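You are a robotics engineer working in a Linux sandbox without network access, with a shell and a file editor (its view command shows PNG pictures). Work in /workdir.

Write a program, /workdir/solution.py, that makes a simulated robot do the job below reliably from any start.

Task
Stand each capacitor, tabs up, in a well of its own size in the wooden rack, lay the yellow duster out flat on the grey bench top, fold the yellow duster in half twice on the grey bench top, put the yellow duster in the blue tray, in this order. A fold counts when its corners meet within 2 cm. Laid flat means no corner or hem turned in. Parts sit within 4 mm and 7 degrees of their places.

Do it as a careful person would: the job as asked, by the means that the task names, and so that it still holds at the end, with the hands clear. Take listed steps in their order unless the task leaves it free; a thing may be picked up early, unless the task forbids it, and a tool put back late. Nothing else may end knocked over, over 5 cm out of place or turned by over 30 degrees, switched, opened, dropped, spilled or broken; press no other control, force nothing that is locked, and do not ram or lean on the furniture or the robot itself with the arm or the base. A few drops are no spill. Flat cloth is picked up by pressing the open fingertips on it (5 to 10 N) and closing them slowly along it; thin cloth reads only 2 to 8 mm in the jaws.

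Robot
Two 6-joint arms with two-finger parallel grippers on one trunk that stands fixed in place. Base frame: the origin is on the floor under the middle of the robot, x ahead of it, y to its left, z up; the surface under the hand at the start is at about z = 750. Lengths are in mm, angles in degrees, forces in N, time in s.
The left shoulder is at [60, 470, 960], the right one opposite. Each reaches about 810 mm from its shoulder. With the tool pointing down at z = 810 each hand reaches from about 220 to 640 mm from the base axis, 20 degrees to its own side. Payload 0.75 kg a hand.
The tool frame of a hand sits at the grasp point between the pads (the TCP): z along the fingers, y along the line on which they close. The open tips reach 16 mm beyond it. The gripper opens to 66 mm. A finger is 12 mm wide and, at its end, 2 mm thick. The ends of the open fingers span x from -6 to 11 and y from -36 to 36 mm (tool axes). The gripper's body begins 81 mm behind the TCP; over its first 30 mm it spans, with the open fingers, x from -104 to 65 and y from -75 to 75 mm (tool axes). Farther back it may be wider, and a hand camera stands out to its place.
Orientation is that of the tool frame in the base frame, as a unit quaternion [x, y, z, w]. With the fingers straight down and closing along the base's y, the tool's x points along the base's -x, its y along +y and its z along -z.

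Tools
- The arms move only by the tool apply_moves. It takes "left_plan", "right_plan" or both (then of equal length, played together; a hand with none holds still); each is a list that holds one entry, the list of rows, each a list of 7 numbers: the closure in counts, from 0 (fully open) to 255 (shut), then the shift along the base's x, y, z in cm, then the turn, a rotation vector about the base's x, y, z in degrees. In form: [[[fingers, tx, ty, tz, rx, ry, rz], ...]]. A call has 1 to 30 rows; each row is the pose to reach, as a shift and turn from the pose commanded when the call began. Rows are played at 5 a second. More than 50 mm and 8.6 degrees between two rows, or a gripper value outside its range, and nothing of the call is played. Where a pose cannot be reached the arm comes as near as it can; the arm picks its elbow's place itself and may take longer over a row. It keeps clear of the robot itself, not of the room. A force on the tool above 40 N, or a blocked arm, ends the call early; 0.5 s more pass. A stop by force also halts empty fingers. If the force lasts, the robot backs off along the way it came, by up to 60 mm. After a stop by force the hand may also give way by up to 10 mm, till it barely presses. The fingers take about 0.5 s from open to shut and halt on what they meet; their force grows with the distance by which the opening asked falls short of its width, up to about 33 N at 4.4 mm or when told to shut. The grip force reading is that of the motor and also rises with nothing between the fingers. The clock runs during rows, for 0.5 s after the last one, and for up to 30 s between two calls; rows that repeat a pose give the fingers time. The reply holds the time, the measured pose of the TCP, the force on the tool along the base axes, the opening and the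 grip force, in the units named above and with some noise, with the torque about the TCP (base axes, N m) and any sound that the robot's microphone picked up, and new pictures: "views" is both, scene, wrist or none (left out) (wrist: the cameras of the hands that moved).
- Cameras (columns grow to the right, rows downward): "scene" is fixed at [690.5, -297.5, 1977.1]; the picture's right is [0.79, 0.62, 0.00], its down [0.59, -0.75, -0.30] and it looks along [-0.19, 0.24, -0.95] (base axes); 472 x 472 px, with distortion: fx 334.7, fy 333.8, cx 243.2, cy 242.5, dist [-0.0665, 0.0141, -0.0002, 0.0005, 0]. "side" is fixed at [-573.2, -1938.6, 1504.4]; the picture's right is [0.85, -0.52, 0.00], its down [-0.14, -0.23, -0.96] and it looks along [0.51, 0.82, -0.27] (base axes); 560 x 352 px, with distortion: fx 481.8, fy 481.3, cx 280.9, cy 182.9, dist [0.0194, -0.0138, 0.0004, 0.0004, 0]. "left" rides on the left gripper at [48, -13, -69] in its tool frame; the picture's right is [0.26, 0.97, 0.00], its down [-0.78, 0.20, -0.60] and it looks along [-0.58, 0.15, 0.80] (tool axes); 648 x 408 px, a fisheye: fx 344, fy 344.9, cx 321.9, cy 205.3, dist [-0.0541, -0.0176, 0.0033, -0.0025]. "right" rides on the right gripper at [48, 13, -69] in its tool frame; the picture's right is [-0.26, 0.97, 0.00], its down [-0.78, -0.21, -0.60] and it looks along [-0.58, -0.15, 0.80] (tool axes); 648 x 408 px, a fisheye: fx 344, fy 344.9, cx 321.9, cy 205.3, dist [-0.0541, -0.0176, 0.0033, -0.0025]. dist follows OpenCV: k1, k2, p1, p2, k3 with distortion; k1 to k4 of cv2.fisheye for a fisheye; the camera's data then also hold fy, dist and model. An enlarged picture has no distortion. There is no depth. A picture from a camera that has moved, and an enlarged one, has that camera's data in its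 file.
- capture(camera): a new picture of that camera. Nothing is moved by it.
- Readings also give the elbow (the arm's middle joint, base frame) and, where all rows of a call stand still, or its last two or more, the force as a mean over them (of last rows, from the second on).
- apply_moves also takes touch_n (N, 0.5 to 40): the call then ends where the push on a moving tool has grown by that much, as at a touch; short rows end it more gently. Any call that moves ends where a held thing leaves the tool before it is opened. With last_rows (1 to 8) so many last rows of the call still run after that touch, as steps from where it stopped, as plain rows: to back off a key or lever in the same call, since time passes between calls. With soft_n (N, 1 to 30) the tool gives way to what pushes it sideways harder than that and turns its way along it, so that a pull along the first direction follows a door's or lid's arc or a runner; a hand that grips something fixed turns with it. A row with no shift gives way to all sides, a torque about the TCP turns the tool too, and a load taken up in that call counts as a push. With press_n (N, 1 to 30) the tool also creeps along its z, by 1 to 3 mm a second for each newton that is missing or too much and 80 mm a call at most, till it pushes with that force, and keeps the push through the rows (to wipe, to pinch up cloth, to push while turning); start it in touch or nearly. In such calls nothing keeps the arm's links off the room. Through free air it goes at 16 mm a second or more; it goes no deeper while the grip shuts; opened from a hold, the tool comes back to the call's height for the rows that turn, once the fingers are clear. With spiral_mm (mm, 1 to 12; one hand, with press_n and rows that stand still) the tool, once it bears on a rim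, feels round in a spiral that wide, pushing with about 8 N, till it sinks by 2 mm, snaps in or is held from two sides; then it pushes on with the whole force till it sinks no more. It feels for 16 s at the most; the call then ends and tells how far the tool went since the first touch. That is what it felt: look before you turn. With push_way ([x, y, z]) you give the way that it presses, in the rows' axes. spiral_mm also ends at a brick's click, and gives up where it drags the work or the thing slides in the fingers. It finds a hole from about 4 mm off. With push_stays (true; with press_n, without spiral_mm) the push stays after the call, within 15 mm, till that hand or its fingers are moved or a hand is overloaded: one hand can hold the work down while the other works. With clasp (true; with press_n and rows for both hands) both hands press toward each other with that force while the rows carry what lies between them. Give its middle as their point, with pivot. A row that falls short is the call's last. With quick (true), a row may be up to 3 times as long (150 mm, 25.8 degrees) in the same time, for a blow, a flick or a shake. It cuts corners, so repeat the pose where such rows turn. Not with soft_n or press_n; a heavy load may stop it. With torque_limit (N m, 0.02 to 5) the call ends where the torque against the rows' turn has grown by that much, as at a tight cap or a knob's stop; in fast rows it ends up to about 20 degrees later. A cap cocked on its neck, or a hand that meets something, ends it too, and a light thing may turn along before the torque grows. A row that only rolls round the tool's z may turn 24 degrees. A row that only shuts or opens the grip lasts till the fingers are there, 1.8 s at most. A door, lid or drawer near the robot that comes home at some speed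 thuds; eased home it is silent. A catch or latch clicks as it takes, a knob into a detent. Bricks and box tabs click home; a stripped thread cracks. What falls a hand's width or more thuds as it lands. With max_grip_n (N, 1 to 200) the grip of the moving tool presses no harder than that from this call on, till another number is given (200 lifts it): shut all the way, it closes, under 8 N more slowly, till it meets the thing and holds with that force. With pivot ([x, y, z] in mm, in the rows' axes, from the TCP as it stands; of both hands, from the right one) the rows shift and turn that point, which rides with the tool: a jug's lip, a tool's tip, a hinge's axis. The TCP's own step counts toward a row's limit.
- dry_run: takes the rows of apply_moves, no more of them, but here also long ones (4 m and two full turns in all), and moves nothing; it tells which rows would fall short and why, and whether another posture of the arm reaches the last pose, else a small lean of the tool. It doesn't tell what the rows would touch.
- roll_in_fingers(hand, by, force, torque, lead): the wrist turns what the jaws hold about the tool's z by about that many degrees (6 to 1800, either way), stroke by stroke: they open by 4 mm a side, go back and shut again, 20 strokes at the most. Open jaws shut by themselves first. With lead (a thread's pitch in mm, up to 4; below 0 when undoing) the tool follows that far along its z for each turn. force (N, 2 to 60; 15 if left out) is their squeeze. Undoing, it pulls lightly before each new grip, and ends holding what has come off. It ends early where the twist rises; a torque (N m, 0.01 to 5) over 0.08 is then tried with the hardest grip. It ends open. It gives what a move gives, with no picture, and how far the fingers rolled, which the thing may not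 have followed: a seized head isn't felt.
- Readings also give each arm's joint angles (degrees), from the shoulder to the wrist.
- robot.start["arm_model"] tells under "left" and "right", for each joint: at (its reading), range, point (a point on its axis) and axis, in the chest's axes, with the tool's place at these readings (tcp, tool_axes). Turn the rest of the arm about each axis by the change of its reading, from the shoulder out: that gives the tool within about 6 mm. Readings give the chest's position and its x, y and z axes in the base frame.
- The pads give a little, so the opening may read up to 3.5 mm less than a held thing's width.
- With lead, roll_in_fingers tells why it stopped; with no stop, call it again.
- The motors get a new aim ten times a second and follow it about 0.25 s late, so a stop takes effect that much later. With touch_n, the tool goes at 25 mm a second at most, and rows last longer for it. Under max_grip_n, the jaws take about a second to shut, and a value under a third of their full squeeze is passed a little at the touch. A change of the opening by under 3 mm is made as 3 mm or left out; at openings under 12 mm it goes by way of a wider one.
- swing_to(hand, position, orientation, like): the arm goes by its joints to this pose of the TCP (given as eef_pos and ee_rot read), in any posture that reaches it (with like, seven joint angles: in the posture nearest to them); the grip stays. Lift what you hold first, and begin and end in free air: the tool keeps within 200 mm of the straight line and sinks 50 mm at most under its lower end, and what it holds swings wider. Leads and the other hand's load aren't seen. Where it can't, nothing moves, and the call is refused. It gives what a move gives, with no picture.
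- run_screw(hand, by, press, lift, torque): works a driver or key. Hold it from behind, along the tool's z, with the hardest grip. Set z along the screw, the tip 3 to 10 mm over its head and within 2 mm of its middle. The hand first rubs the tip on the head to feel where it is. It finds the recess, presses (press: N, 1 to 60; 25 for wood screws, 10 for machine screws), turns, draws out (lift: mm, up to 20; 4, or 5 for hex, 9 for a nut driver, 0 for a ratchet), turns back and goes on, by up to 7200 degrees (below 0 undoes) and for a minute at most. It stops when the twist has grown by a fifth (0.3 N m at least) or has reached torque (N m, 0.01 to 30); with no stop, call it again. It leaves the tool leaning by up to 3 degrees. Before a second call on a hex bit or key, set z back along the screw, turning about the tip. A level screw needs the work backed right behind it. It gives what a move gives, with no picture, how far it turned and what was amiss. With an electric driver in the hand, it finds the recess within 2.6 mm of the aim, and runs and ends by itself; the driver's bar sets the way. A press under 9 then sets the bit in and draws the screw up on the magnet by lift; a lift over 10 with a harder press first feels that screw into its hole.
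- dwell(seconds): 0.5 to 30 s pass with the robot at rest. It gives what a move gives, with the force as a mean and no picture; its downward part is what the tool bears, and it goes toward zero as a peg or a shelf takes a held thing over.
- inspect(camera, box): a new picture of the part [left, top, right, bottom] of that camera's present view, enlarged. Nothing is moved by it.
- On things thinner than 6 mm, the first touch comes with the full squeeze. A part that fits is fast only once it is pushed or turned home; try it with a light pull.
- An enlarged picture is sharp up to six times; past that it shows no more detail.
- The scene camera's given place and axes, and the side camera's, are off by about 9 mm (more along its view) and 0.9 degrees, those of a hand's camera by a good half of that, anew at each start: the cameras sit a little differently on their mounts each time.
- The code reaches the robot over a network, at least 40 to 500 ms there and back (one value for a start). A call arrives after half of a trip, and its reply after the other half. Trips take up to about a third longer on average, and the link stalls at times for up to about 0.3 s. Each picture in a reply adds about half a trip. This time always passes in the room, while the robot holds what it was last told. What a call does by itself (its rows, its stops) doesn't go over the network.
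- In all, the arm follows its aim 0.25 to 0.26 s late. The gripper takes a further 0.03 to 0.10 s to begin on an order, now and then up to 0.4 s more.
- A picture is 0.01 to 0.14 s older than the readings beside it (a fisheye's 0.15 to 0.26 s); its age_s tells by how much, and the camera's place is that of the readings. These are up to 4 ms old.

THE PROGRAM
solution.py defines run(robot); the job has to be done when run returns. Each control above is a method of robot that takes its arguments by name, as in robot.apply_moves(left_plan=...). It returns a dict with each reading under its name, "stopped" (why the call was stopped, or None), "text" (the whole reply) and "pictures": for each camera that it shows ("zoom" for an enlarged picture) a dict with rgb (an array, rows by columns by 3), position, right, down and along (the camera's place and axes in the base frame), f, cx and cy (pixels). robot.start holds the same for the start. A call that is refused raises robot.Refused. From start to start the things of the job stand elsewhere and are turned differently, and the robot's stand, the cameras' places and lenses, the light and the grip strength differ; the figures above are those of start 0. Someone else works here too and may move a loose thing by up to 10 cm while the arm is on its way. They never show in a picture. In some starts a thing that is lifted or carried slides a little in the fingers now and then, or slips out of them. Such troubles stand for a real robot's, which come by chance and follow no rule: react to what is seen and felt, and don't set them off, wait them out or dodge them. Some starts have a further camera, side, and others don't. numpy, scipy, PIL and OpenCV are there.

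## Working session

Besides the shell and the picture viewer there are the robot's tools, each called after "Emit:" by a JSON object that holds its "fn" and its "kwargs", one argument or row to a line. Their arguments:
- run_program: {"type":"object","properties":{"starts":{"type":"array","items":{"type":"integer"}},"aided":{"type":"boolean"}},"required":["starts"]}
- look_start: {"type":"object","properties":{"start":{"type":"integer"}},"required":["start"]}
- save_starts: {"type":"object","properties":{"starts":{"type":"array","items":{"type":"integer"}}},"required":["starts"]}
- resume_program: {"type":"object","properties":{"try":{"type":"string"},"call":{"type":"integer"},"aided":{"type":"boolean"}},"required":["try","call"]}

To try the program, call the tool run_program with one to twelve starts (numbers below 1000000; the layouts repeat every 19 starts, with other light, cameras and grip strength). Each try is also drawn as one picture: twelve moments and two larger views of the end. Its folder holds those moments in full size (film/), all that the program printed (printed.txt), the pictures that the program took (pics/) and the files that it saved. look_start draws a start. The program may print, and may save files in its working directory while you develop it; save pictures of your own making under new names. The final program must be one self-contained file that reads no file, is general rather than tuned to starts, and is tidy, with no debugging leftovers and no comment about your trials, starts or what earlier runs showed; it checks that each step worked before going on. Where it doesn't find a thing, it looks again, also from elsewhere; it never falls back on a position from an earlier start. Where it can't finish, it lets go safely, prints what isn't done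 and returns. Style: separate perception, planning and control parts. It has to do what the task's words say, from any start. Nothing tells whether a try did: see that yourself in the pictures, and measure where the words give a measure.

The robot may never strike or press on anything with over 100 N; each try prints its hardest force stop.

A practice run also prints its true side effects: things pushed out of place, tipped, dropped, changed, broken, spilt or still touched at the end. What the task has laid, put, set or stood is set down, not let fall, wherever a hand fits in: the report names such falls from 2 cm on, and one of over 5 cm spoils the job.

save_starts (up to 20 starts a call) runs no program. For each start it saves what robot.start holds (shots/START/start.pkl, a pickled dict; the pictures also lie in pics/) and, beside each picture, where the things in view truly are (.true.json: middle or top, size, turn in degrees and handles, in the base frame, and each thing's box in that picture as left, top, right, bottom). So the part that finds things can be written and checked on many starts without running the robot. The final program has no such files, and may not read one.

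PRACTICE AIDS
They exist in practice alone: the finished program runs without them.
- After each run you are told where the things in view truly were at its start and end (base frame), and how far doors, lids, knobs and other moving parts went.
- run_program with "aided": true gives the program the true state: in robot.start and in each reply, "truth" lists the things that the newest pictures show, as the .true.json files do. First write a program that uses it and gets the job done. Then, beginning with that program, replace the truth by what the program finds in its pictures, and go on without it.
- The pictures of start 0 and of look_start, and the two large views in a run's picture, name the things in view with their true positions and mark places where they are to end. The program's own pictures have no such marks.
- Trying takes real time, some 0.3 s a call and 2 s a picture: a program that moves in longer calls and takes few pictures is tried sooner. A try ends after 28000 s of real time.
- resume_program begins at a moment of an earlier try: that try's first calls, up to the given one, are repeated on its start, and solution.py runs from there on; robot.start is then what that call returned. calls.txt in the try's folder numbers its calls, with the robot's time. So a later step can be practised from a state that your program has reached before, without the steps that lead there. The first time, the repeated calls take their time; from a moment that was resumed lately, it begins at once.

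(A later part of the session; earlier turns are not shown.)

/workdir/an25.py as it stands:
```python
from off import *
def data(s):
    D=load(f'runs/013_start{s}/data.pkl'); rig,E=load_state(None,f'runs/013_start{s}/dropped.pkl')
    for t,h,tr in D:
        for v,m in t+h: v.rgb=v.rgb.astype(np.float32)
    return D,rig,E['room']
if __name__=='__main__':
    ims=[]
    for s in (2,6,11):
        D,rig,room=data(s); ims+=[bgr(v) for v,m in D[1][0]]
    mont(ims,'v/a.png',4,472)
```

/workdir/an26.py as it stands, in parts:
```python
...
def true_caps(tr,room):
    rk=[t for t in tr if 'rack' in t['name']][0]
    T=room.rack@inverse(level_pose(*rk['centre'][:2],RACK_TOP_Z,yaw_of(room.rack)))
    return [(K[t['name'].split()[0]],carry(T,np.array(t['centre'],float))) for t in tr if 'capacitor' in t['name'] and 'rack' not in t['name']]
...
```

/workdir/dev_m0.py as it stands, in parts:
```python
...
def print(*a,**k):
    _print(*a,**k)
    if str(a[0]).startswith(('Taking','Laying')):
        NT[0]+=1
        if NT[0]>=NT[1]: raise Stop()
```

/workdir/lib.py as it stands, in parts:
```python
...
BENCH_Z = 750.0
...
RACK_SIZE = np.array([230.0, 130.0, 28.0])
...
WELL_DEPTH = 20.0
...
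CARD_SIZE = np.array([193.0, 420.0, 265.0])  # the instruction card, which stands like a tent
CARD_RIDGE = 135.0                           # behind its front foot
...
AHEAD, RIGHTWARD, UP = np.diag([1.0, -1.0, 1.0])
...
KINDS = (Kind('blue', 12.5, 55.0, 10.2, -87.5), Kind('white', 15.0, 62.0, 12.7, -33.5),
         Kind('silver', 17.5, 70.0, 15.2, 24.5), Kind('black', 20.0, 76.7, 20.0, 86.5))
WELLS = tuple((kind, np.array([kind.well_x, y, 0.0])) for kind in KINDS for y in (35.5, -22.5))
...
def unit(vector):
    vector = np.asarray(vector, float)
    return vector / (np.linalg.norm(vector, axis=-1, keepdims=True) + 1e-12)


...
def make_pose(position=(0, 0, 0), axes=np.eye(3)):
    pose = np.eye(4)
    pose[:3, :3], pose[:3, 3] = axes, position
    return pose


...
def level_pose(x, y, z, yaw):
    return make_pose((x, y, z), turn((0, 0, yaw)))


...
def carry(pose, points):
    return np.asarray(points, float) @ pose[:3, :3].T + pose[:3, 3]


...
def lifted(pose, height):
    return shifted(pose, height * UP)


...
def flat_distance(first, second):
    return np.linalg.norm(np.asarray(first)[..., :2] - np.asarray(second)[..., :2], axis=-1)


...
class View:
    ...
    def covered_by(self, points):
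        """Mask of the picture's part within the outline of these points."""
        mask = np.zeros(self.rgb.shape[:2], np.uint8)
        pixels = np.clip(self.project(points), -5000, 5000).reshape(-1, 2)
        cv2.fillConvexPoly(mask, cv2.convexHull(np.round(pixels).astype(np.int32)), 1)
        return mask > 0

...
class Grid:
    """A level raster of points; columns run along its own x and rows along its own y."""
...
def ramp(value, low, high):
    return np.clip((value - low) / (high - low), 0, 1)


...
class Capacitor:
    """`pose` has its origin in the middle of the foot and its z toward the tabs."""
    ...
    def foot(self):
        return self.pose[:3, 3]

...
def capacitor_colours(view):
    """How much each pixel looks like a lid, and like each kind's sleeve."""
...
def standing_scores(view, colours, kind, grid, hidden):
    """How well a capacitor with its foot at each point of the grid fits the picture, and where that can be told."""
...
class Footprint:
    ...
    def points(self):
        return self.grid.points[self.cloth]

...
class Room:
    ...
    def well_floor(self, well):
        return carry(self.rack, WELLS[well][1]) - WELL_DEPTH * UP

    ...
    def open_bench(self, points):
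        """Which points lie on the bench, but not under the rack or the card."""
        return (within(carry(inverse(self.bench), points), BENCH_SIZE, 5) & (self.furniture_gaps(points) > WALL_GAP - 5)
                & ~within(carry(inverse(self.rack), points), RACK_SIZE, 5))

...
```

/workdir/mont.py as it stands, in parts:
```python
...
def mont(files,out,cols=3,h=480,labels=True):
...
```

View /workdir/v/a.png

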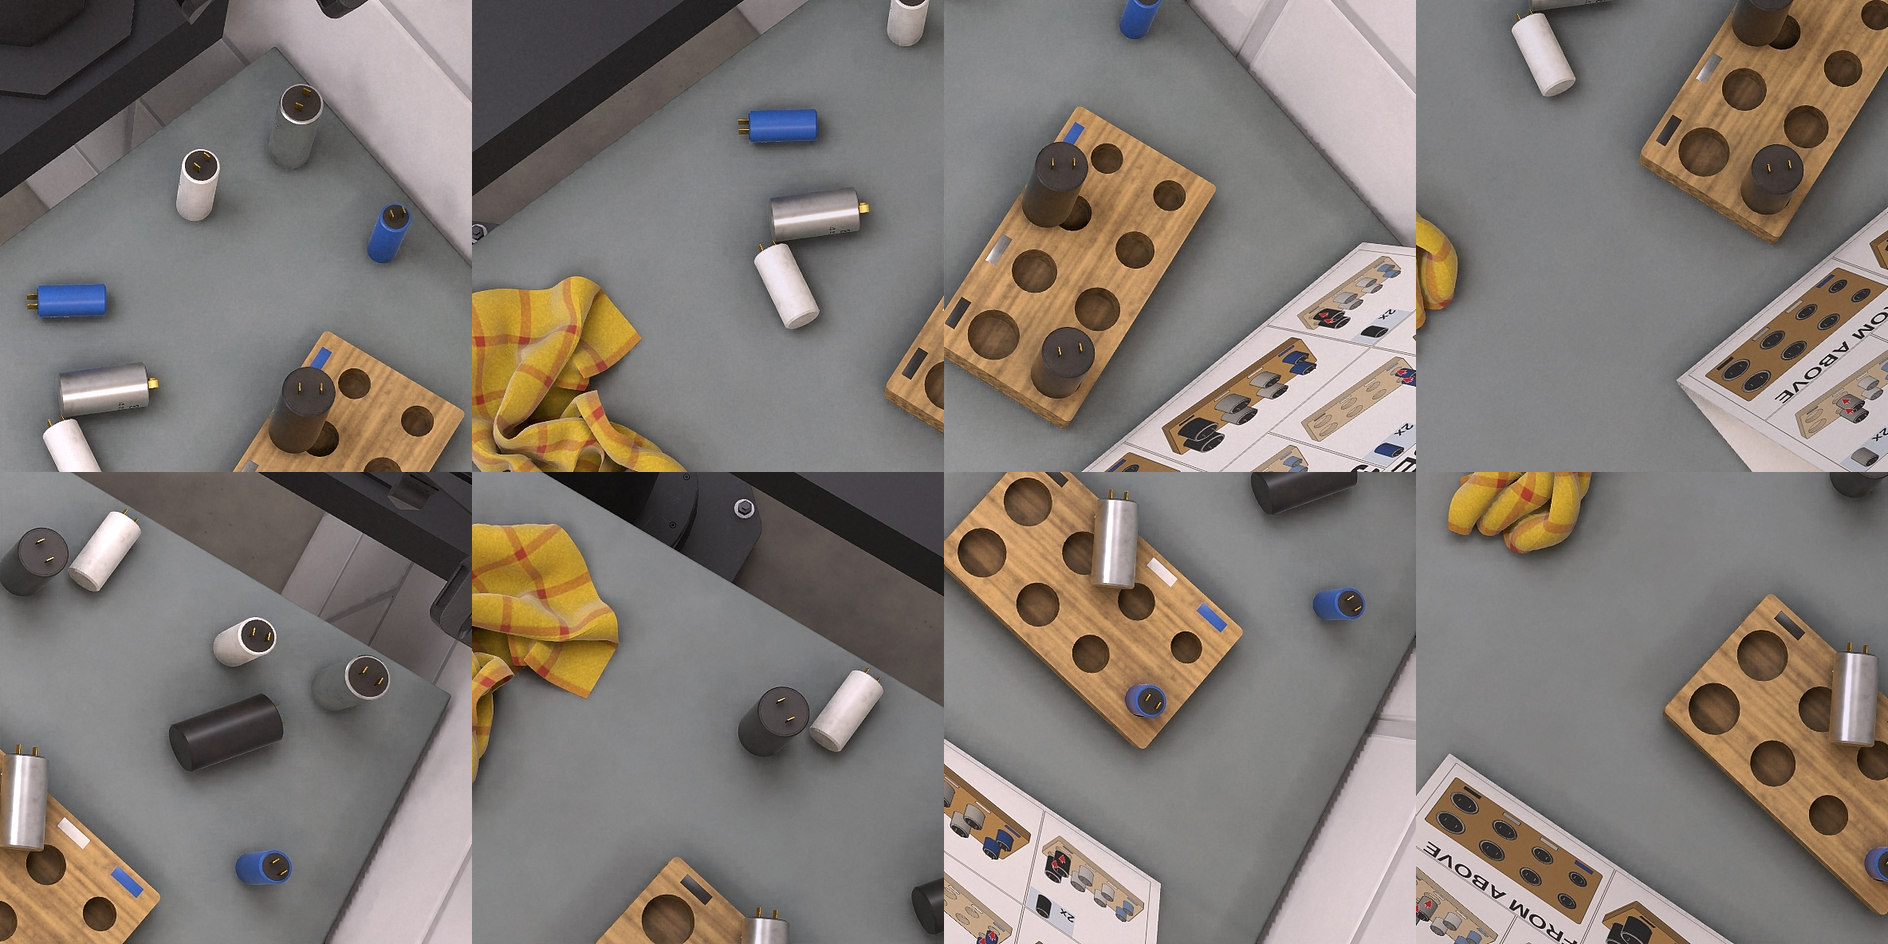

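```bash
cd /workdir && cat > an71.py <<'E'
from an26 import *
import lib,time
def mask_fixed(room,v,m):
    if room.card is not None:
        h=CARD_SIZE[1]/2+6
        m=m|v.covered_by(carry(room.card,[(x,y,z) for y in(-h,h) for x,z in((-6,0),(CARD_SIZE[0],0),(CARD_RIDGE,CARD_SIZE[2]))]))
    return m
def fs(pics,cols,area,size,kinds=KINDS,step=1.5,steep=50):
    grid,found=Grid(area,size,step),[]
    for kind in kinds:
        S,W=[],[]
        for (v,m),c in zip(pics,cols):
            s,seen=standing_scores(v,c,kind,grid,m)
            up=unit(v.position-grid.points-kind.height*UP)[...,2]
            S.append(s); W.append(seen*ramp(up,np.cos(np.radians(steep+6)),np.cos(np.radians(steep-10))))
        S,W=np.array(S),np.array(W)
        score=((S*W).sum(0)/np.maximum(W.sum(0),1.3)).astype(np.float32)
        peaks=np.argwhere((score==cv2.dilate(score,np.ones((9,9))))&(score>0.15))
        found+=[(score[r,c],Capacitor(kind,make_pose(grid.points[r,c])),W.sum(0)[r,c]) for r,c in peaks]
    return found
if __name__=='__main__':
  for s in (2,6,11,15):
    D,rig,room=data(s)
    for i in (0,1):
      t,h,tr=D[i]; T=true_caps(tr,room); info=[x for x in tr if 'capacitor' in x['name'] and 'rack' not in x['name']]
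      for nm,pics in (('both',t+h),('scene',t),('hand',h)):
        t0=time.time(); pics=[(v,mask_fixed(room,v,m)) for v,m in pics]; cols=[capacitor_colours(v) for v,m in pics]
        mid=level_pose(room.bench[0,3]-100,room.wall-330,BENCH_Z,0)
        f=[x for x in fs(pics,cols,mid,(500,660)) if room.open_bench(x[1].foot[None])[0]]
        f+=[x for x in fs(pics,cols,lifted(room.rack,-WELL_DEPTH),RACK_SIZE+30) if any(flat_distance(x[1].foot,room.well_floor(w))<k.radius-x[1].kind.radius+4 for w,(k,_) in enumerate(WELLS))]
        f+=[x for x in fs(pics,cols,room.rack,RACK_SIZE)]
        kept=[]
        for x in sorted(f,key=lambda x:-x[0]):
            if all(flat_distance(x[1].foot,o[1].foot)>x[1].kind.radius+o[1].kind.radius-2 for o in kept): kept.append(x)
        out=[];hit=set()
        for sc,c,w in kept:
            j=[j for j,(k,p) in enumerate(T) if k==c.kind and flat_distance(p,c.foot)<6 and abs(info[j]['foot_top_z'][0]-c.foot[2])<3 and info[j]['tilt']<5]; hit|=set(j)
            out.append(f"{'' if j else 'X'}{c.kind.name[:3]}{'' if c.foot[2]==750 else int(c.foot[2]-750)}:{sc:.2f}")
        print(s,i,nm,' '.join(out[:12]),'MISS',[(T[j][0].name,info[j]['foot_top_z'][0]) for j in range(len(T)) if j not in hit and info[j]['tilt']<5],round(time.time()-t0,1))
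E
python3 an71.py 2>&1 | tail -24
```

```text
2 0 both whi:0.82 whi:0.80 sil:0.78 blu:0.76 bla:0.71 blu:0.66 bla:0.65 sil:0.64 Xbla28:0.25 MISS [] 6.9
2 0 scene whi:0.85 blu:0.80 sil:0.78 bla:0.74 whi:0.67 bla:0.66 blu:0.62 sil:0.50 Xbla28:0.32 Xsil:0.23 Xsil:0.22 Xsil:0.18 MISS [] 2.2
2 0 hand whi:0.80 sil:0.75 bla:0.71 bla:0.67 blu:0.56 whi:0.55 blu:0.50 Xsil:0.17 MISS [('silver', 750.0)] 3.7
2 1 both whi:0.80 blu:0.65 Xbla28:0.62 sil:0.61 bla28:0.53 Xwhi:0.25 Xbla28:0.24 MISS [('black', 758.0)] 6.3
2 1 scene whi:0.66 bla8:0.62 blu:0.61 bla28:0.51 sil:0.48 Xwhi:0.33 Xbla28:0.32 Xblu28:0.27 Xsil:0.23 Xsil:0.22 Xsil:0.20 Xsil:0.18 MISS [] 2.3
2 1 hand Xwhi:0.79 blu:0.49 bla28:0.48 bla8:0.41 Xsil:0.23 Xsil:0.16 MISS [('white', 750.0), ('silver', 750.0)] 3.8
6 0 both whi:0.80 whi:0.79 blu:0.73 blu:0.72 sil:0.72 bla:0.72 sil:0.71 bla:0.69 Xsil:0.17 MISS [] 6.5
6 0 scene whi:0.88 blu:0.84 blu:0.80 sil:0.78 whi:0.68 sil:0.62 bla:0.60 bla:0.53 Xblu28:0.31 Xsil:0.25 Xsil:0.25 Xsil:0.21 MISS [] 2.3
6 0 hand whi:0.73 bla:0.73 sil:0.67 blu:0.67 blu:0.65 sil:0.64 whi:0.56 bla:0.55 Xsil:0.18 MISS [] 4.5
6 1 both whi:0.80 blu:0.73 bla:0.71 sil:0.67 blu8:0.45 Xsil:0.24 Xsil:0.21 Xsil:0.17 Xbla:0.16 MISS [] 6.3
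6 1 scene blu:0.84 bla:0.74 whi:0.68 sil:0.59 Xbla:0.41 blu8:0.39 Xbla:0.35 Xsil:0.32 Xblu28:0.31 Xsil:0.25 Xsil:0.23 Xsil:0.22 MISS [] 2.2
6 1 hand whi:0.71 blu:0.65 sil:0.61 bla:0.54 blu8:0.42 Xsil:0.37 Xbla:0.26 MISS [] 4.0
11 0 both sil:0.77 whi:0.74 sil:0.73 blu:0.71 whi:0.70 blu:0.68 bla:0.66 bla:0.65 MISS [] 6.6
11 0 scene sil:0.79 whi:0.78 whi:0.73 bla:0.72 blu:0.68 blu:0.55 bla:0.51 sil:0.47 Xblu:0.24 MISS [] 2.4
11 0 hand sil:0.75 blu:0.71 bla:0.64 whi:0.58 blu:0.58 bla:0.51 whi:0.49 sil:0.47 Xsil:0.24 Xblu28:0.15 MISS [] 3.5
11 1 both sil:0.82 sil:0.75 blu:0.71 bla8:0.61 bla:0.56 MISS [] 5.9
11 1 scene sil:0.87 blu:0.54 sil:0.46 bla:0.44 bla8:0.43 Xsil:0.17 Xsil:0.15 Xbla28:0.15 MISS [] 2.4
11 1 hand sil:0.72 blu:0.71 bla8:0.64 sil:0.56 bla:0.46 Xsil:0.18 Xblu28:0.15 MISS [] 3.7
15 0 both blu:0.79 whi:0.79 bla:0.74 sil:0.71 bla:0.69 whi:0.68 sil:0.68 blu:0.67 Xsil:0.17 MISS [] 6.0
15 0 scene blu:0.79 sil:0.79 whi:0.70 whi:0.67 blu:0.63 bla:0.57 bla:0.53 sil:0.51 Xblu28:0.28 Xsil:0.24 Xsil:0.21 Xsil:0.21 MISS [] 2.2
15 0 hand bla:0.77 whi:0.77 sil:0.65 blu:0.61 blu:0.61 sil:0.58 whi:0.57 bla:0.51 Xsil:0.16 MISS [] 4.0
15 1 both whi:0.78 blu:0.67 sil:0.65 Xbla8:0.54 bla28:0.43 Xbla:0.22 Xbla:0.20 Xwhi:0.17 MISS [('silver', 758.0)] 6.2
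15 1 scene whi:0.68 blu:0.63 Xsil28:0.53 sil:0.47 bla28:0.43 Xbla:0.30 Xblu28:0.28 Xsil:0.25 Xsil:0.24 Xsil:0.22 Xsil:0.21 Xsil:0.17 MISS [('silver', 758.0)] 2.3
15 1 hand whi:0.76 blu:0.62 sil:0.54 Xbla8:0.44 bla28:0.44 Xblu:0.24 Xbla:0.20 Xbla:0.19 Xsil:0.18 MISS [('silver', 758.0)] 4.3
```

```bash
cd /workdir && cat > an70.py <<'E'
from an26 import *
ims=[]
for s in (15,11):
    D,rig,room=data(s); ims+=[bgr(v) for v,m in D[1][0]]
    print(s,[(t['name'][:6],np.round(t['centre']).tolist(),t['tilt'],t['yaw']) for t in D[1][2] if 'capacitor' in t['name'] and 'rack' not in t['name']])
    print([ (k.name,room.well_floor(w).round()) for w,(k,_) in enumerate(WELLS)], [(k.name,p.round()) for k,p in true_caps(D[1][2],room)])
D,rig,room=data(15); ims+=[bgr(v) for v,m in D[1][1][2:]]
mont(ims,'v/a.png',4,400)
E
python3 an70.py 2>&1| tail -4 | cut -c1-900
```

```text
15 [('blue c', [319.0, 386.0, 762.0], 90, 46.0), ('blue c', [539.0, 603.0, 782.0], 0, -85.0), ('white ', [426.0, 258.0, 764.0], 91, -9.0), ('white ', [310.0, 454.0, 785.0], 0, -103.0), ('silver', [391.0, 600.0, 789.0], 0, -82.0), ('silver', [565.0, 383.0, 797.0], 0, -72.0), ('black ', [475.0, 385.0, 821.0], 0, -101.0), ('black ', [306.0, 266.0, 770.0], 90, -122.0)]
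[('blue', array([ 575.,  495.,  758.])), ('blue', array([ 517.,  497.,  758.])), ('white', array([ 573.,  441.,  758.])), ('white', array([ 515.,  443.,  758.])), ('silver', array([ 571.,  383.,  758.])), ('silver', array([ 513.,  385.,  758.])), ('black', array([ 568.,  321.,  758.])), ('black', array([ 510.,  323.,  758.]))] [('blue', array([ 326.,  387.,  762.])), ('blue', array([ 546.,  604.,  782.])), ('white', array([ 433.,  259.,  764.])), ('white', array([ 317.,  455.,  785.])), ('silver', array([ 398.,  601.,  789.])), ('silver', array([ 572.,  384.,  797.])), ('black', array([ 482.,  386.,  821.])), ('black', array([ 313.,  267.,  770.]))]
11 [('blue c', [329.0, 267.0, 762.0], 90, -48.0), ('blue c', [267.0, 436.0, 782.0], 0, -102.0), ('white ', [382.0, 262.0, 764.0], 90, -39.0), ('white ', [483.0, 429.0, 792.0], 90, -37.0), ('silver', [277.0, 544.0, 789.0], 0, -77.0), ('silver', [298.0, 323.0, 789.0], 0, -55.0), ('black ', [519.0, 345.0, 801.0], 0, -113.0), ('black ', [315.0, 208.0, 793.0], 0, -91.0)]
[('blue', array([ 577.,  512.,  758.])), ('blue', array([ 522.,  531.,  758.])), ('white', array([ 560.,  461.,  758.])), ('white', array([ 505.,  479.,  758.])), ('silver', array([ 542.,  406.,  758.])), ('silver', array([ 487.,  424.,  758.])), ('black', array([ 522.,  347.,  758.])), ('black', array([ 467.,  366.,  758.]))] [('blue', array([ 333.,  269.,  762.])), ('blue', array([ 271.,  438.,  782.])), ('white', array([ 386.,  264.,  764.])), ('white', array([ 487.,  431.,  792.])), ('silver', array([ 281.,  546.,  789.])), ('silver', array([ 302.,  325.,  789.])), ('black', array([ 523.,  347.,  801.])), ('black', array([ 319.,  210.,  793.]))]
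```

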